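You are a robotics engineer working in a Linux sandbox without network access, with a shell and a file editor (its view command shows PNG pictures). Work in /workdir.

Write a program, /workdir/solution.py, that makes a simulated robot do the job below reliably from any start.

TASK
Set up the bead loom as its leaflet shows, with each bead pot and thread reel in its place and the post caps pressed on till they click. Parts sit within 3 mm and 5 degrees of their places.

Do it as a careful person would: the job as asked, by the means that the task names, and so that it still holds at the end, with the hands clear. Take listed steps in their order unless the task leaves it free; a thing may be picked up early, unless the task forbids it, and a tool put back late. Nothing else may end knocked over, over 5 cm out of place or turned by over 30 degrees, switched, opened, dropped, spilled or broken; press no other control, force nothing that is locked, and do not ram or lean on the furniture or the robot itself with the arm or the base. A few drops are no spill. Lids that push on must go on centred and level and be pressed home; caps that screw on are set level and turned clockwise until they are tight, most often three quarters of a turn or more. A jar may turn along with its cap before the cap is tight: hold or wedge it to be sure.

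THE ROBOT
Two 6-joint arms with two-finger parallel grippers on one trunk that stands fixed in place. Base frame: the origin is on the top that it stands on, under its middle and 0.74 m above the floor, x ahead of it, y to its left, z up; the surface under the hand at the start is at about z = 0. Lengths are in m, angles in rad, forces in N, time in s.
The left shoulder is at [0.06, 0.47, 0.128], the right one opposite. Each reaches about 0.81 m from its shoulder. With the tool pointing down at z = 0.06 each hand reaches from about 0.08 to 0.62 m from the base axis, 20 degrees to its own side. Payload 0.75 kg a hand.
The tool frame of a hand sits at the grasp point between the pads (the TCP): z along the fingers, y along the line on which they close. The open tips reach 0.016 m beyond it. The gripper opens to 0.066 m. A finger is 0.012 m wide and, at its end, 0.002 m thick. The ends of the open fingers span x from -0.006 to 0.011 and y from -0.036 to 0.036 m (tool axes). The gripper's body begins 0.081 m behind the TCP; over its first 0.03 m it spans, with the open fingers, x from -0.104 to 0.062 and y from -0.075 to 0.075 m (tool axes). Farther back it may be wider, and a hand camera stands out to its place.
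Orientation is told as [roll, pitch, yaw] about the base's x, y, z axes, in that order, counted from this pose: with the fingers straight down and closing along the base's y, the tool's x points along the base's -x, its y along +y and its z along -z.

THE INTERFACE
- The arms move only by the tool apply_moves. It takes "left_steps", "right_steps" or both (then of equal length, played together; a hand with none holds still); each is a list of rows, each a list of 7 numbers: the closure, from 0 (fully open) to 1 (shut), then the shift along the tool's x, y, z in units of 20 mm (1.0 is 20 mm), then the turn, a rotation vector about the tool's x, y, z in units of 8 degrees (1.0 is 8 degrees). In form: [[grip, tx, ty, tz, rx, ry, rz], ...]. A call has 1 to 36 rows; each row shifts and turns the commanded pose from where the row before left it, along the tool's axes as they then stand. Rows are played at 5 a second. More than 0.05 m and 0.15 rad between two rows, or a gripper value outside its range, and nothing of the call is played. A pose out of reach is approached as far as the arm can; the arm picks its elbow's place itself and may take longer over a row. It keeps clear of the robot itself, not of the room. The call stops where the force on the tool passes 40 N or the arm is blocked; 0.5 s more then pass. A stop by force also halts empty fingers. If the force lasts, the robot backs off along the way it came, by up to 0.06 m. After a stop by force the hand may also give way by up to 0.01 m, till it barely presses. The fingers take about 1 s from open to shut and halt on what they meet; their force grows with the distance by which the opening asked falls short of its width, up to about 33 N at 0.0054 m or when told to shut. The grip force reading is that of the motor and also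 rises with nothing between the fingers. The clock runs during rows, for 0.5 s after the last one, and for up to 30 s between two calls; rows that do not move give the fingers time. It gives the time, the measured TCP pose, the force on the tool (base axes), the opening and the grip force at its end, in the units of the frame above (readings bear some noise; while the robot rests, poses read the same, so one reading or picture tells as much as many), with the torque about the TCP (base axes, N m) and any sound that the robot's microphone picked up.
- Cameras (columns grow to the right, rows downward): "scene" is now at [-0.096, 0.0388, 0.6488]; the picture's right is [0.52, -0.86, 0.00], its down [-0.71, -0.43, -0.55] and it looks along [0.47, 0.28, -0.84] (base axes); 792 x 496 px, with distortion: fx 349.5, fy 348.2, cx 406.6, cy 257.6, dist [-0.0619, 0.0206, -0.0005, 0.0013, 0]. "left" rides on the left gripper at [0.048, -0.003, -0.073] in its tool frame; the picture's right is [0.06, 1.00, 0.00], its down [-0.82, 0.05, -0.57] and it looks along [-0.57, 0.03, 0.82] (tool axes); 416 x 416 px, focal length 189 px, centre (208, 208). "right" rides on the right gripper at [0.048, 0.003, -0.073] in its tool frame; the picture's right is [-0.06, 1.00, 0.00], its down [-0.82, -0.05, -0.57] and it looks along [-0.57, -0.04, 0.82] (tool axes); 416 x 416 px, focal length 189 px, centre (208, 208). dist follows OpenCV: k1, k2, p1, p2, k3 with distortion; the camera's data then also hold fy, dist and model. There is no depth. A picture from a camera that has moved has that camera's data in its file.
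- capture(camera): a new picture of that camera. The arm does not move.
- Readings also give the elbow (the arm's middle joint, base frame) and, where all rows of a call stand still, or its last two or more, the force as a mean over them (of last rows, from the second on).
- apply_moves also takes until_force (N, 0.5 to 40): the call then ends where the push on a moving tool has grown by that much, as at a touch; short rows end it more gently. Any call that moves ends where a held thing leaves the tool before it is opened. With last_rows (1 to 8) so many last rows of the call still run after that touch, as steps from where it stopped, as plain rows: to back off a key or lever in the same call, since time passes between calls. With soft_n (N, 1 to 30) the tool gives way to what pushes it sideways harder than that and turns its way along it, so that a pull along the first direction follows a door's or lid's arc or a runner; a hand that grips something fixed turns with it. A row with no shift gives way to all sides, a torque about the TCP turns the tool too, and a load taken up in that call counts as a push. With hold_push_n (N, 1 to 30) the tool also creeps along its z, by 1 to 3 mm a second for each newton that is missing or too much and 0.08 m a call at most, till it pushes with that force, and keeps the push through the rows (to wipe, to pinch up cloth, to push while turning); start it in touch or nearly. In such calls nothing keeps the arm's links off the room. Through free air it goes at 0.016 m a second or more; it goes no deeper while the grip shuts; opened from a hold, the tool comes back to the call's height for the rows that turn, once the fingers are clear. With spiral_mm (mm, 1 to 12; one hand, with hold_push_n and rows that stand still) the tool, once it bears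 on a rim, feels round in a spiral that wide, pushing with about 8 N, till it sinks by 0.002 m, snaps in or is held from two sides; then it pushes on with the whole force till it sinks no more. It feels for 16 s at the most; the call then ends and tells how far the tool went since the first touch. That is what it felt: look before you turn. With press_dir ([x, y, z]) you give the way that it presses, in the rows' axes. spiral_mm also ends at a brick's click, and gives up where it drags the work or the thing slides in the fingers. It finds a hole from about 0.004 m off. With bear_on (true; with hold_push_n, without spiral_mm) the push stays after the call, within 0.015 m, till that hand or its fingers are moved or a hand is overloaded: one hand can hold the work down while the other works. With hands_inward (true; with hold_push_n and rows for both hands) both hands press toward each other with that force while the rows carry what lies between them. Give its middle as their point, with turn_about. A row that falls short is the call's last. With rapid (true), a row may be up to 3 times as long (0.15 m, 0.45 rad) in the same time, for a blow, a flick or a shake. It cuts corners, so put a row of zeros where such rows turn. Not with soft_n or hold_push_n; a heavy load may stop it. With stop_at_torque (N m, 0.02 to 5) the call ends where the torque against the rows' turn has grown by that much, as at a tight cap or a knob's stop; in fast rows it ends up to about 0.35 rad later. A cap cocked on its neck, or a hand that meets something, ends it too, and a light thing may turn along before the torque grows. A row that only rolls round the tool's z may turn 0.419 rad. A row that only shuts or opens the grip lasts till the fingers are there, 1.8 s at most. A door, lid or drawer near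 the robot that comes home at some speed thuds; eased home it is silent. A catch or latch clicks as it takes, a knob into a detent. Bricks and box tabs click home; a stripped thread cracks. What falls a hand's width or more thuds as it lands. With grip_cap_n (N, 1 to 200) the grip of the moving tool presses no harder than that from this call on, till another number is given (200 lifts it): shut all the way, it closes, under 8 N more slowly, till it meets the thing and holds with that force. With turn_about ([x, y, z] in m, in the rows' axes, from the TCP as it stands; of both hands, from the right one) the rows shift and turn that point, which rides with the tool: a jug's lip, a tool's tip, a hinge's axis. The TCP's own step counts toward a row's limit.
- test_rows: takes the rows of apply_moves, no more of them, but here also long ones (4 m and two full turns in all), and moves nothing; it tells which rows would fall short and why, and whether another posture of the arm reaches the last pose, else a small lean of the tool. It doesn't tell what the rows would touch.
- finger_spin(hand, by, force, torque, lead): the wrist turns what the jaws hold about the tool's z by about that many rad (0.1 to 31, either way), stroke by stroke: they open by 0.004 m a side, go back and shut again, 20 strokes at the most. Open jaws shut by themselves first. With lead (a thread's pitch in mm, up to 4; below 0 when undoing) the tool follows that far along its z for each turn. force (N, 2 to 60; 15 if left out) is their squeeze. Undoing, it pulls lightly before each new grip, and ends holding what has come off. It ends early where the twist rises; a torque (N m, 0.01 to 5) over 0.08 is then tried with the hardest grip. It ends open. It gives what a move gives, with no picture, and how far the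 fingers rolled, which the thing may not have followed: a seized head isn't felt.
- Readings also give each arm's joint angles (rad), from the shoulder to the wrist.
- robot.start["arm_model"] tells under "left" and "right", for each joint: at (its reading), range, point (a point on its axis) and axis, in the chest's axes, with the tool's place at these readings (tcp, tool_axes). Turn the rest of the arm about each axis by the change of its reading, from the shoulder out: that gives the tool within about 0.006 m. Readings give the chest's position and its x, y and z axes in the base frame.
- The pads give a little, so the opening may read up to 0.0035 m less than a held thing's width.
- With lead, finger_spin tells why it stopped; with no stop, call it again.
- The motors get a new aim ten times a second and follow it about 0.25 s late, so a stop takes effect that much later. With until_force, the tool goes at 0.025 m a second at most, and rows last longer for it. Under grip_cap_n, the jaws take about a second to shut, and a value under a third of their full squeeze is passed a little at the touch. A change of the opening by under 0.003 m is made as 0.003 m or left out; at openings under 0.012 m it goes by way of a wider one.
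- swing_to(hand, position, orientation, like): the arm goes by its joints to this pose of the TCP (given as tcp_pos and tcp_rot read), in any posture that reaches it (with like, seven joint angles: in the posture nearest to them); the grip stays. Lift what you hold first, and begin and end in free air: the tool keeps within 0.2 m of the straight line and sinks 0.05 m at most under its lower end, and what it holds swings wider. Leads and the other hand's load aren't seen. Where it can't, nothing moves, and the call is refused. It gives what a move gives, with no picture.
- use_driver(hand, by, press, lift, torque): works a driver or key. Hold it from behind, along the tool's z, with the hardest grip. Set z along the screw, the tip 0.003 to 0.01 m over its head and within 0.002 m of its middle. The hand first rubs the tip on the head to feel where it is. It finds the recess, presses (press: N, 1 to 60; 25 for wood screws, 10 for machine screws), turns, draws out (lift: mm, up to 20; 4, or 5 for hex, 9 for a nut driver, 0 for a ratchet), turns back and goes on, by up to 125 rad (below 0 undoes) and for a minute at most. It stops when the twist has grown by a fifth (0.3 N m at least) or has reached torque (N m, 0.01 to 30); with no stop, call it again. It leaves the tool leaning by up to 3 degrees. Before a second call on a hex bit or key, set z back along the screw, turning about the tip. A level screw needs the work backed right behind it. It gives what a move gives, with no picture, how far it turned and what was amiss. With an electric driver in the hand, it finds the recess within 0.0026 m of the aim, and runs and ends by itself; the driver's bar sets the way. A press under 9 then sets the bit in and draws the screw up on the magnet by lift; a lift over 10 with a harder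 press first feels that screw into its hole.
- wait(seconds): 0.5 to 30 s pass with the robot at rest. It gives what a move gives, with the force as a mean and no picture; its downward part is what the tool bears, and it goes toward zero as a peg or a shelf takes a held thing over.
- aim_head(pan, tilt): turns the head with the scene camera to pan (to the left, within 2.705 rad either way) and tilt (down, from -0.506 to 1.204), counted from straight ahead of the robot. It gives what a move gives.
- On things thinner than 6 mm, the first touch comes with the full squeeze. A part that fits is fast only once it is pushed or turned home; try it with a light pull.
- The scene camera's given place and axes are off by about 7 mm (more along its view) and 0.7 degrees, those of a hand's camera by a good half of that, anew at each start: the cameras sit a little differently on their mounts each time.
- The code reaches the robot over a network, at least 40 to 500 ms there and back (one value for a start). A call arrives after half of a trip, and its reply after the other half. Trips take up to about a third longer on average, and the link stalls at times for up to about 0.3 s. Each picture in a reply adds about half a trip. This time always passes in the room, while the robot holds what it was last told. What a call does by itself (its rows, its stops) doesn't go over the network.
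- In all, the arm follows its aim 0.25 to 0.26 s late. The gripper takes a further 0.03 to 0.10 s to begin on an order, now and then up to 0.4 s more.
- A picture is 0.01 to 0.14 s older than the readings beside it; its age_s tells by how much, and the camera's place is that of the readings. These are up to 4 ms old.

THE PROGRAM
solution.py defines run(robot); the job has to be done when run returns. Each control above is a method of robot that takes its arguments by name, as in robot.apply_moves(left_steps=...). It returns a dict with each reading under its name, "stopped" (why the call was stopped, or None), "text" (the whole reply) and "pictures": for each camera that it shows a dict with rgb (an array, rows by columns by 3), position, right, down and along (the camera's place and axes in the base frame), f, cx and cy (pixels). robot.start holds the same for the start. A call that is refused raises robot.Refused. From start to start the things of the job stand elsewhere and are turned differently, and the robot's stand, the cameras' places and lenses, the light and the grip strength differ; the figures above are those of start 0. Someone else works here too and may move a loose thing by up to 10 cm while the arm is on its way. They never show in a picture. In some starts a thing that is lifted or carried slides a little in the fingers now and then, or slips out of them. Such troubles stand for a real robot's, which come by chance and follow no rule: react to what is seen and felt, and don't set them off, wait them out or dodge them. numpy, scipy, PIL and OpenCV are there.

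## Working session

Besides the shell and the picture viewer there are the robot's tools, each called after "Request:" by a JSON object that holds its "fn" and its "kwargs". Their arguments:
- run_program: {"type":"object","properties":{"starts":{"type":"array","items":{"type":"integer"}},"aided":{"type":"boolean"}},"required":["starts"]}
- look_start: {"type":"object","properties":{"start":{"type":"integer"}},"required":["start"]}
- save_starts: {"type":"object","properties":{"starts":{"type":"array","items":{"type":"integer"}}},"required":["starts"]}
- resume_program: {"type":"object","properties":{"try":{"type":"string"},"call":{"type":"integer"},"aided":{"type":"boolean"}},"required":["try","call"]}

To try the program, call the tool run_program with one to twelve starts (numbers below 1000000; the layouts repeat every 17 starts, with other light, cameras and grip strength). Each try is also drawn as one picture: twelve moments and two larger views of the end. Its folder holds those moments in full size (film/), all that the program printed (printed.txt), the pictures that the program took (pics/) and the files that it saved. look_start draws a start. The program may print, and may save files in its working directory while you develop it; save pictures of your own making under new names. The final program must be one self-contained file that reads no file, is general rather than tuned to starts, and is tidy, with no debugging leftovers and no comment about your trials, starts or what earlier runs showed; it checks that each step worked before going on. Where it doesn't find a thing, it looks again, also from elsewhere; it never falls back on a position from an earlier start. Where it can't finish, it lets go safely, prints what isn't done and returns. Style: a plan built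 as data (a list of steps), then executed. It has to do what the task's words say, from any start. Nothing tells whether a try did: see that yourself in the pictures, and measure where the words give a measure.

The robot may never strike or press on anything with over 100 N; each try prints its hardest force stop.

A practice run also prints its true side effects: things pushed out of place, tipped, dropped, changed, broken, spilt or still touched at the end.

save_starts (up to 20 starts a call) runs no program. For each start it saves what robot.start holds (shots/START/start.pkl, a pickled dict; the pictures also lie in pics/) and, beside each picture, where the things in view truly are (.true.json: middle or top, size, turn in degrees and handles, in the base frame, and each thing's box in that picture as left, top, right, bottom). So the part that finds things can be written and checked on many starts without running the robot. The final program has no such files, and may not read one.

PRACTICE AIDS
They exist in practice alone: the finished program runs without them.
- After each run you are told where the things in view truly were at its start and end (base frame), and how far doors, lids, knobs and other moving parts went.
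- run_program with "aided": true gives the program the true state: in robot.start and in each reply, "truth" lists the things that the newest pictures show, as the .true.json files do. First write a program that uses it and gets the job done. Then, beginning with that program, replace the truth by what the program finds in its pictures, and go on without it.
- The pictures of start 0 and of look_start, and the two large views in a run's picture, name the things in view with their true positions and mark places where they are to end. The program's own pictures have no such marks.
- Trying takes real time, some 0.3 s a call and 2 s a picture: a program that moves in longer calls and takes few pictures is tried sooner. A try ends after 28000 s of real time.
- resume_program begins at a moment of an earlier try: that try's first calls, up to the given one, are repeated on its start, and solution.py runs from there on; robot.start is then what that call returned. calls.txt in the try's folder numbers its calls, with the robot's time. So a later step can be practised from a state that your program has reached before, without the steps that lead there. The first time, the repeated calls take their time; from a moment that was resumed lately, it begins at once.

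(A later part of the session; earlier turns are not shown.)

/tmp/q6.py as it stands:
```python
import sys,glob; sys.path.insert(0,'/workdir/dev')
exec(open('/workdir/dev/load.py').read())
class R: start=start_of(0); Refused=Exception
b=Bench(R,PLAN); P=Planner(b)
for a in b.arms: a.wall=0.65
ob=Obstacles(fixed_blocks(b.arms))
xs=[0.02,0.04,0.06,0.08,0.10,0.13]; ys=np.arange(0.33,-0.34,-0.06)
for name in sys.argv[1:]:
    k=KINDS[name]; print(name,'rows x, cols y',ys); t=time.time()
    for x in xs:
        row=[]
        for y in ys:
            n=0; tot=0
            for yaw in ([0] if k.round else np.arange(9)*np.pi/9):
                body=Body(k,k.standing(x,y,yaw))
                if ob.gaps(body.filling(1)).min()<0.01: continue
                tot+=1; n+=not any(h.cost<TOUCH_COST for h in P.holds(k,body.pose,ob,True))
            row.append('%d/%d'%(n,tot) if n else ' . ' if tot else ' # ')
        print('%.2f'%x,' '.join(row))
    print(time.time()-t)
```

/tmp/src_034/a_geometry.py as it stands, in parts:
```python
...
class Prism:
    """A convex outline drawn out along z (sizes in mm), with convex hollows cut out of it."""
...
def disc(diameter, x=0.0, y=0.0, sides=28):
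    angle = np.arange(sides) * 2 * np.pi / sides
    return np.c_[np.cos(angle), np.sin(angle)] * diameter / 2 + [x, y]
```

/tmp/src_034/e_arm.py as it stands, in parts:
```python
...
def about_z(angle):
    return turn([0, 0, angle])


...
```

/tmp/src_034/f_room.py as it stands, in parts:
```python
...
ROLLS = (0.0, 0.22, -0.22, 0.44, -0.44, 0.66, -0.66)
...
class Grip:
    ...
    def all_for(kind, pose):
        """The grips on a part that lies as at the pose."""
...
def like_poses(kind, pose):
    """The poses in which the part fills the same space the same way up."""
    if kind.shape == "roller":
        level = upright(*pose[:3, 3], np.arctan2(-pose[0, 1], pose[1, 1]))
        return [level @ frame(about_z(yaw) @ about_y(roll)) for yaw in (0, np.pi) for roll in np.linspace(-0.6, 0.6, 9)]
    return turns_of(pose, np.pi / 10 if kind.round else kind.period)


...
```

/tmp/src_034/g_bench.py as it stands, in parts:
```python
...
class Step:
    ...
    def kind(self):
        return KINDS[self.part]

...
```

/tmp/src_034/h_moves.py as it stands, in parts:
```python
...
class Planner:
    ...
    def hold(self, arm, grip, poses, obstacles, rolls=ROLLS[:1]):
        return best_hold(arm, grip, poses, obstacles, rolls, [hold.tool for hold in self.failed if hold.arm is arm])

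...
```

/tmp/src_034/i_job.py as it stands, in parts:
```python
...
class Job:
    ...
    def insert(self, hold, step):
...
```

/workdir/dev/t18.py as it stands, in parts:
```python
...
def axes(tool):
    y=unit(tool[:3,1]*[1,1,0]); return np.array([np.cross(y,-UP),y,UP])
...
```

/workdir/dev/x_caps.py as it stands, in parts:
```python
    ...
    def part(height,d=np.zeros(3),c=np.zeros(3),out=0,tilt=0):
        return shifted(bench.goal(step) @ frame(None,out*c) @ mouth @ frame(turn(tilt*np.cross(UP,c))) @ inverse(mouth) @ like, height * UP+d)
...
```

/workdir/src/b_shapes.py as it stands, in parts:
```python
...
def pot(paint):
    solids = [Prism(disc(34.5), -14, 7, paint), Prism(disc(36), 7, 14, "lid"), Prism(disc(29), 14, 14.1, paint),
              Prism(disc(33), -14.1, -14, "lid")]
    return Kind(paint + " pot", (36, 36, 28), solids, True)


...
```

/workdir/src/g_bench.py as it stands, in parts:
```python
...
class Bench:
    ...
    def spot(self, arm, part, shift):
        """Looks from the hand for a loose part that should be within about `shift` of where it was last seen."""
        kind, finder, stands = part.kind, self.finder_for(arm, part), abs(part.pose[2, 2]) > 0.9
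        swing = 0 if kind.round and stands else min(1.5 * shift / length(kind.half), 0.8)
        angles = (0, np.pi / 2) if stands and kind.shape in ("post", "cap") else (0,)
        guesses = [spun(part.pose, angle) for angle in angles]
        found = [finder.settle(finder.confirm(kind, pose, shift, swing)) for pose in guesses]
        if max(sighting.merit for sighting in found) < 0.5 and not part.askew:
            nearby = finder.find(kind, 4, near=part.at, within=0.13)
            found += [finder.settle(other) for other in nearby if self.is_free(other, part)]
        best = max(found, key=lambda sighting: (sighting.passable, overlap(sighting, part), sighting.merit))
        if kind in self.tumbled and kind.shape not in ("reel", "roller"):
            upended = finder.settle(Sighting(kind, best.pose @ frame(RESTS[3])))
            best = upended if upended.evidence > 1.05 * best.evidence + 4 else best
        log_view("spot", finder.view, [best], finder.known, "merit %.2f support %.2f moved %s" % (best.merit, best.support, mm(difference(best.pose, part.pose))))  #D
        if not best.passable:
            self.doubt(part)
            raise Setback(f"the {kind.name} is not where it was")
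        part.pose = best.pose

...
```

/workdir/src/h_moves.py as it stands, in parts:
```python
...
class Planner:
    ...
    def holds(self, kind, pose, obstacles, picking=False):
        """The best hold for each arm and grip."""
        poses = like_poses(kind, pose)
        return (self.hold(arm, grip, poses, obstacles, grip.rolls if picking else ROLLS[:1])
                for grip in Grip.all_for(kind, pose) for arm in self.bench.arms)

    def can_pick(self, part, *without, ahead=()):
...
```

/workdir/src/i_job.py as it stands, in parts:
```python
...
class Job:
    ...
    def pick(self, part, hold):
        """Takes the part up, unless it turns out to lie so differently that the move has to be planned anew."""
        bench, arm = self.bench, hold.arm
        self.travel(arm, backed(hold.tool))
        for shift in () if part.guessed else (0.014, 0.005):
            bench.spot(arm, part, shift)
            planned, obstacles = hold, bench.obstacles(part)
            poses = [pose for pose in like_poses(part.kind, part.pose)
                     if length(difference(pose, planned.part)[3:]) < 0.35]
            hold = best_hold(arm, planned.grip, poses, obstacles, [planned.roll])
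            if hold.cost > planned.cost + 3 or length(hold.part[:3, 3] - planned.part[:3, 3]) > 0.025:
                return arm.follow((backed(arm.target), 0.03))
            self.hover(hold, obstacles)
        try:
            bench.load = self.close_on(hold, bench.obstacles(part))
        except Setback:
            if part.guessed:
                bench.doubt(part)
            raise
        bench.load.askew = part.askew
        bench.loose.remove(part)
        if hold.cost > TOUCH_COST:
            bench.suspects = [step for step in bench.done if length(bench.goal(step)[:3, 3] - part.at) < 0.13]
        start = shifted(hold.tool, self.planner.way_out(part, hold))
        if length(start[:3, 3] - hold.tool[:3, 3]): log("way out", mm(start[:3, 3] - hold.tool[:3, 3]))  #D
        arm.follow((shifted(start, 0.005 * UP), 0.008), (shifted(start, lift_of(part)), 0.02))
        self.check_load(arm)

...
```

```bash
cd /workdir; cat src/a_geometry.py; cat src/e_arm.py
```

```text
"""Sets up the bead loom: PLAN, near the end, lists the leaflet's steps, and Job carries them out.

Things are found by fitting their outlines to the pictures. The same fits teach the program where the hands truly are.
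"""
import contextlib
import functools
import itertools
import math
from dataclasses import dataclass

import cv2
import numpy as np
from scipy.spatial.transform import Rotation

cv2.setNumThreads(1)

MM = 0.001
UP = np.array([0.0, 0.0, 1.0])


# ---------------------------------------------------------------- poses

def turn(vector):
    """Rotation matrix of a rotation vector."""
    return cv2.Rodrigues(np.asarray(vector, float))[0]


def turn_vector(matrix):
    return Rotation.from_matrix(matrix).as_rotvec()


def frame(rotation=None, position=(0, 0, 0)):
    pose = np.eye(4)
    if rotation is not None:
        pose[:3, :3] = rotation
    pose[:3, 3] = position
    return pose


def upright(x, y, z=0.0, yaw=0.0):
    return frame(turn([0, 0, yaw]), (x, y, z))


def inverse(pose):
    return frame(pose[:3, :3].T, -pose[:3, :3].T @ pose[:3, 3])


def carry(pose, points):
    return np.asarray(points) @ pose[:3, :3].T + pose[:3, 3]


def shifted(pose, shift):
    return frame(pose[:3, :3], pose[:3, 3] + shift)


def nudged(pose, step):
    """The pose shifted by step[:3] and turned about its origin by step[3:], both in the outer axes."""
    return frame(turn(step[3:]) @ pose[:3, :3], pose[:3, 3] + step[:3])


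def difference(pose, other):
    """The step that nudges `other` into `pose`."""
    return np.r_[pose[:3, 3] - other[:3, 3], turn_vector(pose[:3, :3] @ other[:3, :3].T)]


def yaw_of(pose):
    return np.arctan2(pose[1, 0], pose[0, 0])


def lean_of(pose):
    return np.arccos(np.clip(pose[2, 2], -1, 1))


def length(vector):
    return float(np.linalg.norm(vector))


def unit(vectors):
    return vectors / np.linalg.norm(vectors, axis=-1, keepdims=True)


# ---------------------------------------------------------------- solids

class Prism:
    """A convex outline drawn out along z (sizes in mm), with convex hollows cut out of it."""

    def __init__(self, outline, bottom, top, paint=None, place=None, hollows=(), top_outline=None):
        outline = np.asarray(outline, float)
        above = outline if top_outline is None else np.asarray(top_outline, float)
        n = len(outline)
        corners = np.vstack([np.c_[outline, np.full(n, bottom)], np.c_[above, np.full(n, top)]]) * MM
        if place is not None:
            corners = carry(place, corners)
        this, after = np.arange(n), (np.arange(n) + 1) % n
        axis = np.cross(corners[1] - corners[0], corners[2] - corners[1])
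        normals = np.vstack([np.cross(corners[after] - corners[this], corners[this + n] - corners[this]), -axis, axis])
        self.normals = normals / np.linalg.norm(normals, axis=1)[:, None]
        self.offsets = (self.normals * corners[np.r_[this, 0, n]]).sum(1)
        self.ends = np.vstack([np.c_[this, after], np.c_[this + n, after + n], np.c_[after, after + n]])
        self.faces = np.vstack([np.c_[this, np.full(n, n)], np.c_[this, np.full(n, n + 1)], np.c_[this, after]])
        self.smooth = np.r_[np.zeros(2 * n, bool), np.full(n, n > 8)]
        self.corners, self.paint, self.hollows = corners, paint, hollows
        self.middle = corners.mean(0)
        self.radius = np.linalg.norm(corners - self.middle, axis=1).max()

    def _span(self, origin, rays):
        slope = rays @ self.normals.T
        slope[np.abs(slope) < 1e-12] = 1e-12
        reach = (self.offsets - self.normals @ origin) / slope
        entry, leave = np.where(slope < 0, reach, -np.inf), np.where(slope > 0, reach, np.inf)
        return entry.max(1), leave.min(1), entry.argmax(1), leave.argmin(1)

    def cast(self, origin, rays):
        """How far each unit ray goes before it meets the prism, and the normal there."""
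        near, far, face, _ = self._span(origin, rays)
        normal = self.normals[face]
        for hollow in self.hollows:
            start, end, _, wall = hollow._span(origin, rays)
            inside = (start <= near + 1e-6) & (near < end)
            near = np.where(inside, end + 2e-6, near)
            normal[inside] = -hollow.normals[wall[inside]]
        return np.where((near < far) & (near > 0), near, np.inf), normal

    def edges(self, eye):
        """End points of the edges that may show from `eye`."""
        found = []
        for prism in (self, *self.hollows):
            facing = (prism.normals @ eye > prism.offsets)[prism.faces]
            shows = facing.any(1) if prism is self else np.ones(len(facing), bool)
            shows &= ~prism.smooth | (facing[:, 0] != facing[:, 1])
            found.append(prism.corners[prism.ends[shows]])
        return np.vstack(found)


def oblong(width, depth, x=0.0, y=0.0):
    return np.array([[-1, -1], [1, -1], [1, 1], [-1, 1]]) * [width / 2, depth / 2] + [x, y]


def disc(diameter, x=0.0, y=0.0, sides=28):
    angle = np.arange(sides) * 2 * np.pi / sides
    return np.c_[np.cos(angle), np.sin(angle)] * diameter / 2 + [x, y]


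# ---------------------------------------------------------------- the robot

SIDES = ("left", "right")
TOOL_DOWN = np.diag([-1.0, 1.0, -1.0])
WIDEST = 0.066
NEAREST_WALL = 0.58     # the y that the room's left wall is taken to have until it has been seen
BIAS_STEP = np.array([0.003, 0.003, 0.004, 0.01, 0.01, 0.01])
ROW_SHIFT, ROW_TURN, ROWS_A_CALL = 0.02, np.radians(8), 36


class Setback(Exception):
    """Something did not go as planned; the step may be tried again."""


def about_y(angle):
    return turn([0, angle, 0])


def about_z(angle):
    return turn([0, 0, angle])


class Chain:
    """An arm's kinematics. Its angles: waist, upper arm from upright, elbow, forearm roll, wrist pitch, tool roll."""
    WAIST_INWARD, WAIST_OUTWARD = 1.3, 0.6

    def __init__(self, start, side):
        model = start["arm_model"][side]
        points = np.array([*model["point"], model["tcp"]])[[1, 3, 5, 7]]
        self.shoulder = points[0] + start["chest position"]
        self.upper, self.fore, self.hand = np.linalg.norm(np.diff(points, axis=0), axis=1)
        waist = sorted(np.sign(self.shoulder[1]) * np.array([-self.WAIST_INWARD, self.WAIST_OUTWARD]))
        self.limits = np.array([waist, (-1.2, 1.33), (0.42, 2.75), (-1.4, 1.4), (0.25, 2.1), (-2.93, 2.93)])

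    def angles(self, pose):
        x, y, z = pose[:3, 3] - self.hand * pose[:3, 2] - self.shoulder
        cosine = (x * x + y * y + z * z - self.upper ** 2 - self.fore ** 2) / (2 * self.upper * self.fore)
        waist, bend = math.atan2(y, x), math.acos(max(-1.0, min(1.0, cosine)))
        bulge = math.atan2(self.fore * math.sin(bend), self.upper + self.fore * math.cos(bend))
        upper = math.atan2(math.hypot(x, y), z) - bulge
        wrist = (about_z(waist) @ about_y(upper + bend)).T @ pose[:3, :3]
        return np.array([waist, upper, bend, math.atan2(wrist[1, 2], wrist[0, 2]),
                         math.acos(max(-1.0, min(1.0, wrist[2, 2]))), math.atan2(wrist[2, 1], -wrist[2, 0])])

    def joints(self, angles):
        """The places of the shoulder, the elbow and the wrist, and the tool's pose."""
        waist, upper, bend, roll, pitch, spin = angles
        forearm = about_z(waist) @ about_y(upper + bend)
        elbow = self.shoulder + self.upper * (about_z(waist) @ about_y(upper))[:, 2]
        wrist = elbow + self.fore * forearm[:, 2]
        tool = forearm @ about_z(roll) @ about_y(pitch) @ about_z(spin)
        return self.shoulder, elbow, wrist, frame(tool, wrist + self.hand * tool[:, 2])

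    def pose(self, angles):
        return self.joints(angles)[3]

    def leftmost(self, angles):
        """The greatest y that the wrist or the upper arm comes to; the latter trails the line to the elbow."""
        waist, upper, bend = angles[:3]
        corner = (self.upper * math.sin(upper - 0.2) * math.sin(waist)
                  + 0.068 * math.cos(waist) + 0.015 * abs(math.sin(waist)))
        wrist = (self.upper * math.sin(upper) + self.fore * math.sin(upper + bend)) * math.sin(waist) + 0.05
        return self.shoulder[1] + max(corner, wrist)


class Calibration:
    """A Kalman filter over what the readings leave unknown: joint offsets, flex, camera mounts and the loom's pose."""
    ARM = {"offsets": [0.023, 0.013, 0.013, 0.05, 0.027, 0.05], "mount": [0.004] * 3 + [0.005] * 3,
           "flex": [0.0007] * 3 + [0.003] * 3}

    def __init__(self):
        spreads = {(side, name): spread for side in SIDES for name, spread in self.ARM.items()}
        spreads.update(scene=[0.005, 0.005, 0.01, 0.009, 0.009, 0.009], loom=[0.02, 0.02, 0.05])
        ends = np.cumsum([len(spread) for spread in spreads.values()])
        self.slots = {name: slice(end - len(spread), end) for (name, spread), end in zip(spreads.items(), ends)}
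        self.first = np.concatenate(list(spreads.values())) ** 2
        self.state, self.spread = np.zeros(len(self.first)), np.diag(self.first)

    def __getitem__(self, name):
        return self.state[self.slots[name]]

    @property
    def belief(self):
        return self.state.copy(), self.spread.copy()

    @belief.setter
    def belief(self, belief):
        self.state, self.spread = (part.copy() for part in belief)

    def loom_pose(self):
        return LOOM.standing(*self["loom"])

    def fade(self, name, kept):
        """Keeps only a share of what is known of some unknowns."""
        slot = self.slots[name]
        self.spread[slot] *= kept
        self.spread[:, slot] *= kept
        self.spread[slot, slot] += np.diag(self.first[slot]) * (1 - kept ** 2)
        if name != "loom":
            self.state[slot] *= kept

    def loosen(self, name, spreads):
        """Allows for a change in some unknowns."""
        self.spread[self.slots[name], self.slots[name]] += np.diag(np.square(spreads))

    def learn(self, view, bodies, others, predict):
        """Takes a view in, and tells how much of the bodies' outline it bears out.

        `predict` gives the camera's pose and that of the first body, which carries the rest."""
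        state, (camera, pose) = self.state, predict()
        slopes = []
        for step in np.eye(len(state)) * 1e-5:
            self.state = state + step
            slopes.append(np.r_[difference(predict()[0], camera), difference(predict()[1], pose)] / 1e-5)
        slope = np.array(slopes).T
        prior = slope @ self.spread @ slope.T + np.eye(12) * 1e-10
        riders = [inverse(bodies[0].pose) @ body.pose for body in bodies]

        def model(values):
            return nudged(camera, values[:6]), [nudged(pose, values[6:]) @ rider for rider in riders]
        fit = locate(view, bodies, others, model, prior, trust=0.15)
        gain = self.spread @ slope.T @ np.linalg.inv(prior)
        spread = self.spread - gain @ (prior - fit.spread) @ gain.T
        self.belief = state + gain @ fit.values, (spread + spread.T) / 2
        return fit.support @ fit.seen / max(fit.seen.sum(), 100)


class Arm:
    """Moves one arm and looks through its camera, in true poses as far as the calibration knows them."""

    def __init__(self, robot, side, calibration):
        self.robot, self.side, self.calibration = robot, side, calibration
        self.chain, self.reply = Chain(robot.start, side), robot.start
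        self.aim = self.wish = self.reading     # the pose as it is commanded, and as it is meant to be read
        self.aim_known = False
        self.heading, self.closure = np.zeros(6), 0.0
        self.told_mount = inverse(self.reading) @ View(robot.start["pictures"][side]).told_pose
        self.bias, self.sounds, self.wall = np.zeros(6), [], NEAREST_WALL

    @property
    def reading(self):
        rotation = Rotation.from_euler("xyz", self.reply[self.side + "_tcp_rot"]).as_matrix()
        return frame(rotation @ TOOL_DOWN, self.reply[self.side + "_tcp_pos"])

    @property
    def width(self):
        return self.reply[self.side + "_width"]

    @property
    def pose(self):
        return self.true_of(self.reading)

    @property
    def target(self):
        return self.true_of(self.wish)

    @property
    def mount(self):
        return nudged(self.told_mount, self.calibration[self.side, "mount"])

    def true_of(self, reading):
        pose = self.chain.pose(self.chain.angles(reading) + self.calibration[self.side, "offsets"])
        return nudged(pose, self.calibration[self.side, "flex"])

    def reading_for(self, pose):
        angles = self.chain.angles(nudged(pose, -self.calibration[self.side, "flex"]))
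        return self.chain.pose(angles - self.calibration[self.side, "offsets"])

    def margin(self, pose):
        """How far the joints stay from their limits at the pose; below zero where it is out of reach."""
        angles, limits = self.chain.angles(pose), self.chain.limits
        read = angles - self.calibration[self.side, "offsets"]
        to_wall = self.wall - self.chain.leftmost(angles)
        return min((read - limits[:, 0]).min(), (limits[:, 1] - read).min(), 6 * to_wall)

    def _take(self, reply):
        self.reply = reply
        self.sounds += [str(reply["heard"])] if reply.get("heard") else []
        short = any("out of reach" in name for name in reply)
        if short or reply["stopped"]:
            self._lose_aim()
        return "out of reach" if short else reply["stopped"]

    def _lose_aim(self):
        self.aim, self.wish, self.aim_known = self.reading, self.reading, False

    def _play(self, aims, may_stop=False, **options):
        rows = []
        for aim in aims:
            start, step = self.aim, difference(aim, self.aim)
            count = int(np.ceil(max(length(step[:3]) / 0.048, length(step[3:]) / 0.145, 1e-6)))
            for number in range(count):
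                after = nudged(start, step * (number + 1) / count)
                row, self.aim = inverse(self.aim) @ after, after
                numbers = (self.closure, *row[:3, 3] / ROW_SHIFT, *turn_vector(row[:3, :3]) / ROW_TURN)
                rows.append([float(number) for number in numbers])
            self.calibration.fade((self.side, "flex"), np.exp(-length(step[:3]) / 0.4 - length(step[3:]) / 2.8))
        for first in range(0, len(rows), ROWS_A_CALL):
            steps = {self.side + "_steps": rows[first:first + ROWS_A_CALL]}
            trouble = self._take(self.robot.apply_moves(**steps, **options))
            if trouble and not may_stop:
                raise Setback(f"the {self.side} arm stopped: {trouble}")
            if trouble:
                return

    def _aim_for(self, wish):
        """The command that makes up for the shoulder's and the elbow's sag, which is greater when they lift."""
        angles = self.chain.angles(wish)
        self.heading, self.wish = np.clip(self.heading + (angles - self.chain.angles(self.wish)) / 0.003, -1, 1), wish
        lever, lifting = np.sin(angles[1]), (1 - self.heading) / 2
        shoulder, elbow = 0.002 + 0.007 * lever + (0.025 + 0.009 * lever) * lifting[1], 0.016 * lifting[2] - 0.003
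        return self.chain.pose(angles - [0, shoulder, elbow, 0, 0, 0])

    def follow(self, *legs, **options):
        """Goes straight from pose to pose; a leg is a pose and the length of its rows."""
        aims = []
        for pose, pace in legs:
            start, step = self.wish, difference(self.reading_for(pose), self.wish)
            count = int(np.ceil(max(length(step[:3]) / pace, length(step[3:]) / 0.14, 1e-6)))
            aims += [self._aim_for(nudged(start, step * (number + 1) / count)) for number in range(count)]
        self._play(aims, **options)

    def creep(self, *stages):
        """Goes slowly through the poses; after each, it aims off by as much as the joints have lagged."""
        for pose in stages:
            self.follow((nudged(pose, self.bias), 0.0035))
            log("  creep", mm(difference(self.pose, pose)), "bias", mm(self.bias))  #D
            if self.pose[2, 3] > pose[2, 3] + 0.007:
                raise Setback(f"the {self.side} hand has come down on something")
            self.bias = self.bias + 0.8 * np.clip(difference(pose, self.pose), -BIAS_STEP, BIAS_STEP)

    def press(self, newtons, way, rows=6, **options):
        """Pushes along `way` with a held force."""
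        self._play([self.aim] * rows, may_stop=True, hold_push_n=newtons,
                   press_dir=[float(value) for value in self.pose[:3, :3].T @ way], **options)
        self._lose_aim()

    def touch(self, way, newtons):
        """Goes along `way` till the push has grown by so much, and gives way again."""
        shares = np.linspace(0, 1, 1 + int(np.ceil(length(way) / 0.002)))[1:]
        self._play([shifted(self.aim, way * share) for share in shares], may_stop=True, until_force=newtons)
        self._lose_aim()

    def swing(self, reading):
        """Gives the arm an absolute command, which it goes to by its joints."""
        angles = Rotation.from_matrix(reading[:3, :3] @ TOOL_DOWN).as_euler("xyz")
        with contextlib.suppress(self.robot.Refused):
            reply = self.robot.swing_to(hand=self.side, position=reading[:3, 3].tolist(), orientation=angles.tolist(),
                                        like=list(self.reply[self.side + "_joint angles"]))
            self.aim, self.wish, self.aim_known = reading, reading, True
            self._take(reply)

    def anchor(self):
        """In free air, makes the command known again."""
        self.bias = np.zeros(6)
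        if not self.aim_known:
            self._lose_aim()
            self.swing(self.reading)

    def set_opening(self, opening):
        """The opening that the next rows ask for."""
        self.closure = float(np.clip(1 - opening / WIDEST, 0, 1))

    def grip(self, opening):
        self.set_opening(opening)
        self._play([self.aim] * 2, may_stop=True)

    def look(self, picture=None):
        """A view from the hand, with the fingers masked, and a function that tells the tool's pose in it."""
        view = View(picture or self.robot.capture(camera=self.side)["pictures"][self.side])
        reading = view.told_pose @ inverse(self.told_mount)
        view.pose = self.mount
        for side, finger in zip(BOTH, fingers(self.width)):
            root = (np.array([[29, 5.5, -48], [29, 65, -48], [29, 5.5, -64], [-26, 7, -54], [-26, 7, -72]]) * MM
                    + [0, self.width / 2, 0]) * [1, side, 1]
            mask = np.zeros_like(view.hidden)
            for corners in (np.vstack([finger.corners, root[3:]]), root):
                cv2.fillConvexPoly(mask, cv2.convexHull(np.int32(view.project(corners))), 1)
            view.hidden |= np.maximum.accumulate(mask[:, ::side], 1)[:, ::side]
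        view.hidden = cv2.dilate(view.hidden, np.ones((5, 5), np.uint8))
        view.pose = self.true_of(reading) @ self.mount
        return view, lambda: self.true_of(reading)

    def learn_mount(self, picture):
        """Finds where the camera sits on the hand from the fingers' outline."""
        view, place = View(picture), upright(0, 0, 1)
        view.hidden[235:] = 1
        hand = Body(Kind("fingers", (0, 0, 0), fingers(self.width)), place)
        before = self.calibration.belief
        if self.calibration.learn(view, [hand], [], lambda: (place @ self.mount, place)) < 0.4:
            self.calibration.belief = before
```

```bash
cd /workdir; cat dev/hooks.py; cat dev/build.py
```

```text
# development logging; exec'd at the top of the dev build
import os, pickle, time as _time
_LOG={'file':None,'n':0,'robot':None,'job':None,'calls':[], 'truth':None}
def wrapped(angle, period=2 * np.pi): return (angle + period / 2) % period - period / 2
if 'Arm' in globals(): Arm.force=property(lambda self: self.reply[self.side + '_contact_force'])
def mm(v):
    v=np.asarray(v,float); return '['+' '.join('%.1f'%(x*1000) for x in v[:3])+(' | '+' '.join('%.1f'%np.degrees(x) for x in v[3:]) if len(v)>3 else '')+']'
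def log(*a):
    if _LOG['robot'] is None: return
    if _LOG['file'] is None: _LOG['file']=open('log.txt','w')
    r=_LOG['robot']; print('%4d c%d'%(r.clock,r.count),*a,file=_LOG['file'],flush=True)
class Logged:
    def __init__(s,robot):
        s._r=robot; s.start=robot.start; s.Refused=robot.Refused; s.clock=0; s.count=0; _LOG['robot']=s; s.dump=open('calls.pkl','wb')
        pickle.dump({k:v for k,v in robot.start.items() if k!='pictures'},s.dump)
    def __getattr__(s,name):
        def call(**k):
            s.count+=1
            r=getattr(s._r,name)(**k); s.clock=r.get('clock',s.clock)
            _LOG['now']=r.get('truth')
            if name=='capture': _LOG['truth']=r.get('truth')
            job=_LOG['job']
            pickle.dump((name,k,{a:b for a,b in r.items() if a not in('pictures',)},[a.aim.copy() for a in job.bench.arms] if job else None),s.dump); s.dump.flush()
            odd={a:b for a,b in r.items() if a=='heard' or 'reach' in a or 'leant' in a}
            if odd or r.get('stopped') and 'as was asked' not in r['stopped']: log('!!',name,(r.get('stopped') or '')[:110],odd)
            return r
        return call
def watch(job): _LOG['job']=job
def _overlay(view,bodies,others,zoom):
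    im=view.rgb.copy(); edge=cv2.morphologyEx(view.hidden,cv2.MORPH_GRADIENT,np.ones((2,2),np.uint8))>0; im[edge]=(0,0,255)
    im=cv2.resize(im,None,fx=zoom,fy=zoom,interpolation=cv2.INTER_CUBIC)
    o=Outline(view,bodies,others,3.0)
    if len(o.points):
        px=o.pixels(view.pose,[b.pose for b in bodies]); off,q=o.match(px,2)
        for p,f,k in zip(px,off,q):
            cv2.circle(im,tuple(np.rint(((p+0.5)*zoom-0.5)*4).astype(int).tolist()),3,(0,255,0) if k>0.3 and abs(f)<1 else (255,0,255),-1,cv2.LINE_AA,2)
    return im
def _truth_error(b):
    T=[t for t in _LOG['truth'] or [] if b.kind.shape in t['name'] and ('cap' in t['name'])==(b.kind.shape=='cap')]
    if not T: return ''
    t=min(T,key=lambda t:length(np.array(t['centre'])[:2]-b.at[:2])); d=b.at-np.array(t['centre'])
    if b.kind is LOOM: d[2]=0
    return '%s err %s %.1f'%(b.kind.name,mm(d),0 if b.kind.round else np.degrees(wrapped(yaw_of(b.pose)-np.radians(t['yaw']),np.pi)))
def _save(tag,view,bodies,others,im):
    os.makedirs('v',exist_ok=True); _LOG['n']+=1; name='%03d_%s'%(_LOG['n'],tag)
    cv2.imwrite('v/%s.jpg'%name,im[:,:,::-1],[cv2.IMWRITE_JPEG_QUALITY,85])
    job=_LOG['job']
    pickle.dump(dict(png=cv2.imencode('.png',view.rgb)[1],hidden=cv2.imencode('.png',view.hidden)[1],pose=view.pose,told=view.told_pose,focal=view.focal,centre=view.centre,dist=view.dist,
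        bodies=[(b.kind.name,b.pose) for b in bodies],others=[(b.kind.name,b.pose) for b in others],truth=_LOG['truth'],state=job.bench.calibration.state.copy(),
        tool=job.active.pose if job.active else None,width=job.active.width if job.active else None),open('v/%s.pkl'%name,'wb'))
    return name
def log_view(tag,view,bodies,others,text):
    if _LOG['robot'] is None: return
    name=_save(tag,view,bodies,others,_overlay(view,bodies,others,1.5))
    log(name,text,'; '.join(_truth_error(b) for b in bodies[:1]+[b for b in bodies[1:2] if b.kind is LOOM]))
def log_survey(bench,view,wanted):
    if _LOG['robot'] is None: return
    im=_overlay(view,bench.things(),[],1.5)
    for k in bench.clutter: cv2.line(im,*[tuple(np.int32(1.5*view.project(k.pose[:3,3]+a*k.half[2]*UP)).tolist()) for a in BOTH],(255,255,0))
    log(_save('survey',view,bench.things(),[],im),'missing',[k.name for k in wanted],'leaflets',len(bench.leaflets),'merits',' '.join('%s:%.2f'%(p.kind.shape,getattr(p,'merit',0)) for p in bench.loose[-4:]),'cpu %.0f'%_time.process_time())
    if _LOG['truth']: log('   ','; '.join(_truth_error(b) for b in bench.things()[:1]+bench.loose[:3]))
def log_move(step,m,load=None):
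    if isinstance(m,Drag): log('==',step,'DRAG',m.pick.arm.side,mm(m.pick.part[:3,3]),mm(m.pull))
    elif not m.pick.arm or not m.put.arm: log('==',step,'NO WAY',mm(m.part.at))
    elif load: log('-- put','RELAY at %s'%mm(m.put.part[:3,3]) if m.onward else 'final','cost %.1f'%m.put.cost)
    else: log('==',step,m.part.kind.name if m.part.kind is not step.kind else '','ASKEW' if m.part.askew else '','RELAY to %s'%mm(m.put.part[:3,3]) if m.onward else 'final',m.pick.arm.side,'from',mm(m.part.at),'width %.0f'%(1000*m.pick.grip.width),'place',mm(m.pick.grip.place),'tilt %.0f>%.0f'%(np.degrees(lean_of(m.pick.part)),np.degrees(lean_of(m.put.part))),'lean %.0f roll %.2f cost %.1f %.1f %.1f'%(np.degrees(m.pick.grip.lean),m.pick.roll,m.pick.cost,m.put.cost,m.onward),'cpu %.0f'%_time.process_time())
def truth_near(pose):
    T=[t for t in _LOG.get('now') or [] if length(np.array(t['centre'])-pose[:3,3])<0.02]
    return ' '.join('%s %s yaw %.0f z %s'%(t['name'].split()[-1],t['centre'],t['yaw'],t['foot_top_z']) for t in T)
def log_crash():
    import traceback; log('CRASH',traceback.format_exc()); print('CRASH',traceback.format_exc().splitlines()[-1])
def log_end():
    job=_LOG['job']; log('END done',len(job.bench.done),'clicked',len(job.clicked),'cpu %.0f'%_time.process_time())

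def checkpoint(job,step):
    """dev: state for resume_program"""
    if _LOG['robot'] is None: return
    b=job.bench; os.makedirs('cp',exist_ok=True)
    def body(p): return (p.kind.name,p.pose,p.guessed)
    d=dict(belief=b.calibration.belief,done=[job.plan.index(s) for s in b.done],clicked=[job.plan.index(s) for s in job.clicked],loose=[body(p) for p in b.loose],leaflets=[p.pose for p in b.leaflets],
        clutter=[(k.pose,k.half) for k in b.clutter],head=b.head,active=job.active and job.active.side,load=b.load and dict(vars(b.load),kind=b.load.kind.name),
        arms=[{k:getattr(a,k) for k in('aim','wish','aim_known','heading','closure','told_mount','bias','wall','sounds')} for a in b.arms],start={k:v for k,v in _LOG['robot'].start.items() if k!='pictures'})
    pickle.dump(d,open('cp/%04d.pkl'%_LOG['robot'].count,'wb'))
def restore(robot,path):
    d=pickle.load(open(path,'rb')); now=robot.start
    pic=dict(rgb=np.zeros((4,4,3),np.uint8),f=1,cx=1,cy=1,right=[1,0,0],down=[0,1,0],along=[0,0,1],position=[0,0,0])
    robot.start=dict(d['start'],pictures=dict(left=pic,right=pic)); job=Job(robot,PLAN); b=job.bench; watch(job)
    robot.count=int(os.path.basename(path)[:4])
    b.calibration.belief=d['belief']; b.done=[PLAN[i] for i in d['done']]; job.clicked=[PLAN[i] for i in d['clicked']]
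    b.loose=[Body(KINDS[k],p,a) for k,p,a in d['loose']]; b.leaflets=[Body(LEAFLET,p) for p in d['leaflets']]; b.clutter=[Block(*k) for k in d['clutter']]
    b.head=d['head']; b.loom_found=job.ready=True
    if d['load']: b.load=Load(**dict(d['load'],kind=KINDS[d['load']['kind']]))
    for a,s in zip(b.arms,d['arms']):
        a.__dict__.update(s); a.reply=now
        if a.side==d['active']: job.active=a
    return job
import glob,sys
src=''.join(open(f).read() for f in sorted(glob.glob('/workdir/src/[a-z]_*.py')))
if 'final' in sys.argv:
    src=''.join(l for l in src.splitlines(True) if not l.rstrip().endswith('#D'))
else:
    src+='\n\n'+open('/workdir/dev/hooks.py').read()
    for extra in sys.argv[1:]: src+='\n\n'+open(extra).read()
open('/workdir/solution.py','w').write(src); compile(src,'solution.py','exec'); print(len(src.splitlines()),'lines')
```

```bash
cd /workdir; sed -n 1,90p src/c_vision.py
```

```text
# ---------------------------------------------------------------- pictures

TO_TONES = np.array([[0.3, 0.5, 0.2], [1, -1, 0], [0, 1, -1]], np.float32)   # brightness, redness, yellowness
TONE_SPREAD = np.array([0.30, 0.07, 0.11])
DARK_FLOOR = 12.0
PAINT_NAMES = list(PAINTS)
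PAINT_TONES = np.array([PAINTS[name][:3] for name in PAINT_NAMES])


class View:
    """A picture with its camera's pose (x right, y down, z along) and the steps in tone at each pixel."""

    def __init__(self, picture, pose=None):
        self.rgb = np.asarray(picture["rgb"])
        self.size = np.array(self.rgb.shape[1::-1])
        self.focal = np.array([picture["f"], picture.get("fy", picture["f"])])
        self.centre = np.array([picture["cx"], picture["cy"]]) - 0.5
        self.dist = np.asarray(picture["dist"], float) if picture.get("dist") is not None else None
        axes = Rotation.from_matrix(np.c_[picture["right"], picture["down"], picture["along"]]).as_matrix()
        self.told_pose = frame(axes, picture["position"])
        self.pose = self.told_pose if pose is None else pose
        self.hidden = np.zeros(self.rgb.shape[:2], np.uint8)
        self._steps = {}

    def steps(self, blur):
        """Gradients along x and y, scaled so that an edge gives its full step in log tone."""
        if blur not in self._steps:
            image = self.rgb.astype(np.float32)
            sharp = cv2.GaussianBlur(image, (0, 0), blur)
            scale = 2.5 * np.hypot(blur, 0.9) / (cv2.GaussianBlur(image, (0, 0), 2.0 + blur) + DARK_FLOOR)
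            scale = scale.astype(np.float32)
            self._steps[blur] = [cv2.transform(cv2.Scharr(sharp, cv2.CV_32F, *way, scale=1 / 32) * scale, TO_TONES)
                                 for way in ((1, 0), (0, 1))]
        return self._steps[blur]

    def light(self):
        """A factor that turns the steps back into steps in light; in log tone an edge lies too far to its dark side."""
        image = self.rgb.astype(np.float32) @ TO_TONES[0]
        return (cv2.GaussianBlur(image, (0, 0), 2.6) + DARK_FLOOR) * np.sqrt(cv2.GaussianBlur(image, (0, 0), 0.6) + 3)

    def pixels(self, local):
        """Pixels of points that are given in the camera's axes."""
        flat = local[..., :2] / np.maximum(local[..., 2:], 1e-3)
        if self.dist is not None:
            k1, k2, p1, p2, _ = self.dist
            x, y = flat[..., 0], flat[..., 1]
            r2 = np.minimum(x * x + y * y, 4.0)
            gain = 1 + k1 * r2 + k2 * r2 * r2
            flat = np.stack([x * gain + 2 * p1 * x * y + p2 * (r2 + 2 * x * x),
                             y * gain + p1 * (r2 + 2 * y * y) + 2 * p2 * x * y], -1)
        return flat * self.focal + self.centre

    def project(self, points):
        return self.pixels(carry(inverse(self.pose), points))

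    def rays(self, pixels):
        pixels = np.asarray(pixels, float).reshape(-1, 2)
        local = np.c_[(pixels - self.centre) / self.focal, np.ones(len(pixels))]
        if self.dist is not None:
            for _ in range(6):
                local[:, :2] += (pixels - self.pixels(local)) / self.focal
        return local @ self.pose[:3, :3].T / np.linalg.norm(local, axis=1)[:, None]

    def on_level(self, pixels, z):
        rays, eye = self.rays(pixels), self.pose[:3, 3]
        return eye + rays * ((z - eye[2]) / np.minimum(rays[:, 2], -1e-3))[:, None]

    def shows(self, pixels, border=3):
        inside = ((pixels > border) & (pixels < self.size - 1 - border)).all(-1)
        column, row = np.moveaxis(np.clip(np.rint(pixels), 0, self.size - 1).astype(int), -1, 0)
        return inside & (self.hidden[row, column] == 0)


@dataclass(eq=False)
class Body:
    kind: Kind
    pose: np.ndarray
    guessed: bool = False   # its pose is only roughly known

    @property
    def solids(self):
        return self.kind.solids

    @property
    def at(self):
        return self.pose[:3, 3]
```

```bash
cd /workdir; sed -n 90,125p src/c_vision.py; cat dev/x_resume.py; cat dev/load.py | head -40
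```

```text
    @property
    def rise(self):
        """How far it reaches above and below its middle."""
        return np.abs(self.pose[2, :3]) @ self.kind.half

    @property
    def askew(self):
        """Whether it does anything but stand upright on the table."""
        return lean_of(self.pose) > 0.1 or self.at[2] - self.rise > 0.01

    def filling(self, share):
        """Points spread through a share of its box."""
        return carry(self.pose, np.mgrid[-1:1:3j, -1:1:7j, -1:1:3j].reshape(3, -1).T * share * self.kind.half)


def cast_rays(view, rays, bodies):
    """For each ray: how far it goes, and the normal, the paint and the number of the body that it meets."""
    eye = view.pose[:3, 3]
    down = rays[:, 2] < -1e-3
    reach = np.where(down, -eye[2] / np.where(down, rays[:, 2], -1), 9.0) + 0.004
    normal = np.tile(UP, (len(rays), 1))
    paint, owner = np.full(len(rays), PAINT_NAMES.index("table")), np.full(len(rays), -1)
    for number, body in enumerate(bodies):
        origin, local = carry(inverse(body.pose), eye), rays @ body.pose[:3, :3]
        for solid in body.solids:
            towards = solid.middle - origin
            near = np.flatnonzero(towards @ towards - (local @ towards) ** 2 < solid.radius ** 2)
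            if len(near):
                distance, face = solid.cast(origin, local[near])
                first = distance < reach[near]
                near = near[first]
                reach[near], normal[near] = distance[first], face[first] @ body.pose[:3, :3].T
                paint[near], owner[near] = PAINT_NAMES.index(solid.paint), number
    return reach, normal, paint, owner

def run(robot):
    robot=Logged(robot); t=robot.start['clock']
    job=restore(robot,'/workdir/runs/030_start111/cp/%s.pkl'%('0494' if t<900 else '0577'))
    if t>900: job.bench.suspects=[PLAN[11]]
    job.plan=PLAN[:15]
    job.work(); job.stand_down()
    print([str(s) for s in job.plan if not job.is_done(s)]); log_end()
import glob, sys, pickle, time
sys.path.insert(0,'/workdir/dev')
from mont import *
for _f in sorted(glob.glob('/workdir/src/[a-z]_*.py')):
    exec(compile(open(_f).read(),_f,'exec'))
np.set_printoptions(precision=2,suppress=True,linewidth=200)
def wrapped(angle, period=2 * np.pi): return (angle + period / 2) % period - period / 2
def draw(view,bodies,others=(),zoom=2,crop=None,match=2):
    im=cv2.resize(view.rgb,None,fx=zoom,fy=zoom,interpolation=cv2.INTER_CUBIC)
    o=Outline(view,bodies,others,3.0/zoom*1.5)
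    if len(o.points):
        px=o.pixels(view.pose,[b.pose for b in bodies]); off,q=o.match(px,match)
        for p,f,k in zip(px,off,q):
            cv2.circle(im,tuple(np.rint(((p+0.5)*zoom-0.5)*4).astype(int).tolist()),3,(0,255,0) if k>0.3 and abs(f)<1 else (255,0,255),-1,cv2.LINE_AA,2)
    if crop is not None:
        x0,y0,x1,y1=[int(max(0,c*zoom)) for c in crop]; im=im[y0:y1,x0:x1]
    return im
def truth_pose(t): return upright(*t['centre'][:2],t['foot_top_z'][0],np.radians(t['yaw']))
def truth_kind(n):
    for k in('cap','post','comb','roller'):
        if k in n: return KINDS[k]
    return KINDS.get(n.split()[0]+' '+n.split()[-1])
def truth_body(t):
    k=truth_kind(t['name'])
    return Body(k,upright(*t['centre'],np.radians(t['yaw']))) if k else Body(LOOM,LOOM.standing(*t['centre'][:2],np.radians(t['yaw'])))
def start_of(s): return pickle.load(open(f'/workdir/shots/{s}/start.pkl','rb'))
def truth_of(s):
    import json
    d=json.load(open(glob.glob(f'/workdir/shots/{s}/pics/*scene*.true.json')[0]))
    return d if isinstance(d,list) else [v for v in d.values() if isinstance(v,list)][0]
exec(open('/workdir/dev/hooks.py').read())
ALLK=dict(KINDS,loom=LOOM,leaflet=LEAFLET)
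def load_view(run,n):
    d=pickle.load(open(glob.glob('/workdir/runs/%s/v/%03d_*.pkl'%(run,n))[0],'rb')); T=d['told']
    v=View(dict(rgb=cv2.imdecode(d['png'],1),f=d['focal'][0],fy=d['focal'][1],cx=d['centre'][0]+.5,cy=d['centre'][1]+.5,dist=d['dist'],right=T[:3,0],down=T[:3,1],along=T[:3,2],position=T[:3,3]),d['pose'])
    v.hidden=cv2.imdecode(d['hidden'],0)
    return v,[Body(ALLK[k],p) for k,p in d['bodies']],[Body(ALLK[k],p) for k,p in d['others']],d
def views_of(run,tag): return [int(os.path.basename(f)[:3]) for f in sorted(glob.glob('/workdir/runs/%s/v/*_%s.pkl'%(run,tag)))]
```

```bash
cd /workdir; python3 /tmp/q6.py cap; cat > /tmp/e1.py <<'EOF'
import sys; sys.path.insert(0,'/workdir/dev'); from ed import *
sub(B,'''    solids = [Prism(disc(34.5), -14, 7, paint), Prism(disc(36), 7, 14, "lid"), Prism(disc(29), 14, 14.1, paint),
              Prism(disc(33), -14.1, -14, "lid")]''','''    solids = [Prism(disc(34.5), -12.5, 7, paint), Prism(disc(36), 7, 14, "lid"), Prism(disc(29), 14, 14.1, paint),
              Prism(disc(34.5), -14, -12.5, "lid")]''')
sub(G,'''kind.shape not in ("reel", "roller"):''','''kind.shape not in ("reel", "roller") and kind.name != "white pot":''')
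sub(A,'from dataclasses import dataclass','from dataclasses import dataclass, replace')
sub(F,'''    @property
    def rise(self):
        return np.abs(self.axes[:, 2]) @ self.kind.half
''','''    def slanted(self):
        """The same grip aslant of a cap's sides, for where no hand can get square to them."""
        angles = (-0.4, 0.4) if self.kind.shape == "cap" and self.axes[2, 2] > 0.5 else ()
        return [replace(self, axes=self.axes @ about_z(angle), width=(self.width + 0.003) / np.cos(angle), cost=6)
                for angle in angles]

    @property
    def is_square(self):
        return np.isclose(np.abs(self.axes).sum(), 3)

    @property
    def rise(self):
        return np.abs(self.axes[:, 2]) @ self.kind.half
''')
sub(H,'''        """The best hold for each arm and grip."""
        poses = like_poses(kind, pose)
        return (self.hold(arm, grip, poses, obstacles, grip.rolls if picking else ROLLS[:1])
                for grip in Grip.all_for(kind, pose) for arm in self.bench.arms)
''','''        """The best hold for each arm and grip; the grips that only serve for picking up come last."""
        poses, grips = like_poses(kind, pose), Grip.all_for(kind, pose)
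        grips += [other for grip in grips for other in grip.slanted() if picking]
        return (self.hold(arm, grip, poses, obstacles, grip.rolls if picking else ROLLS[:1])
                for grip in grips for arm in self.bench.arms)
''')
sub(I,'bench.load.askew = part.askew\n','bench.load.askew = part.askew or not hold.grip.is_square\n')
EOF
python3 /tmp/e1.py; python3 /tmp/q6.py cap
```

```text
cap rows x, cols y [ 0.33  0.27  0.21  0.15  0.09  0.03 -0.03 -0.09 -0.15 -0.21 -0.27 -0.33]
0.02 3/3 5/9 2/9 3/9 5/9  #   #  5/9 3/9 2/9 5/9 3/3
0.04  #  4/9 1/9 1/9 2/9  #   #  2/9 1/9 1/9 4/9  # 
0.06  #  2/9  .   .  1/9  #   #  1/9  .   .  2/9  # 
0.08  #  2/9  .   .   .   .   .   .   .   .  2/9  # 
0.10 2/3  .   .   .   .   .   .   .   .   .   .  2/3
0.13  .   .   .   .   .   .   .   .   .   .   .   . 
1.0351321697235107
cap rows x, cols y [ 0.33  0.27  0.21  0.15  0.09  0.03 -0.03 -0.09 -0.15 -0.21 -0.27 -0.33]
0.02 3/3  .   .   .   .   #   #   .   .   .   .  3/3
0.04  #   .   .   .   .   #   #   .   .   .   .   # 
0.06  #   .   .   .   .   #   #   .   .   .   .   # 
0.08  #   .   .   .   .   .   .   .   .   .   .   # 
0.10  .   .   .   .   .   .   .   .   .   .   .   . 
0.13  .   .   .   .   .   .   .   .   .   .   .   . 
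1.4713373184204102
```

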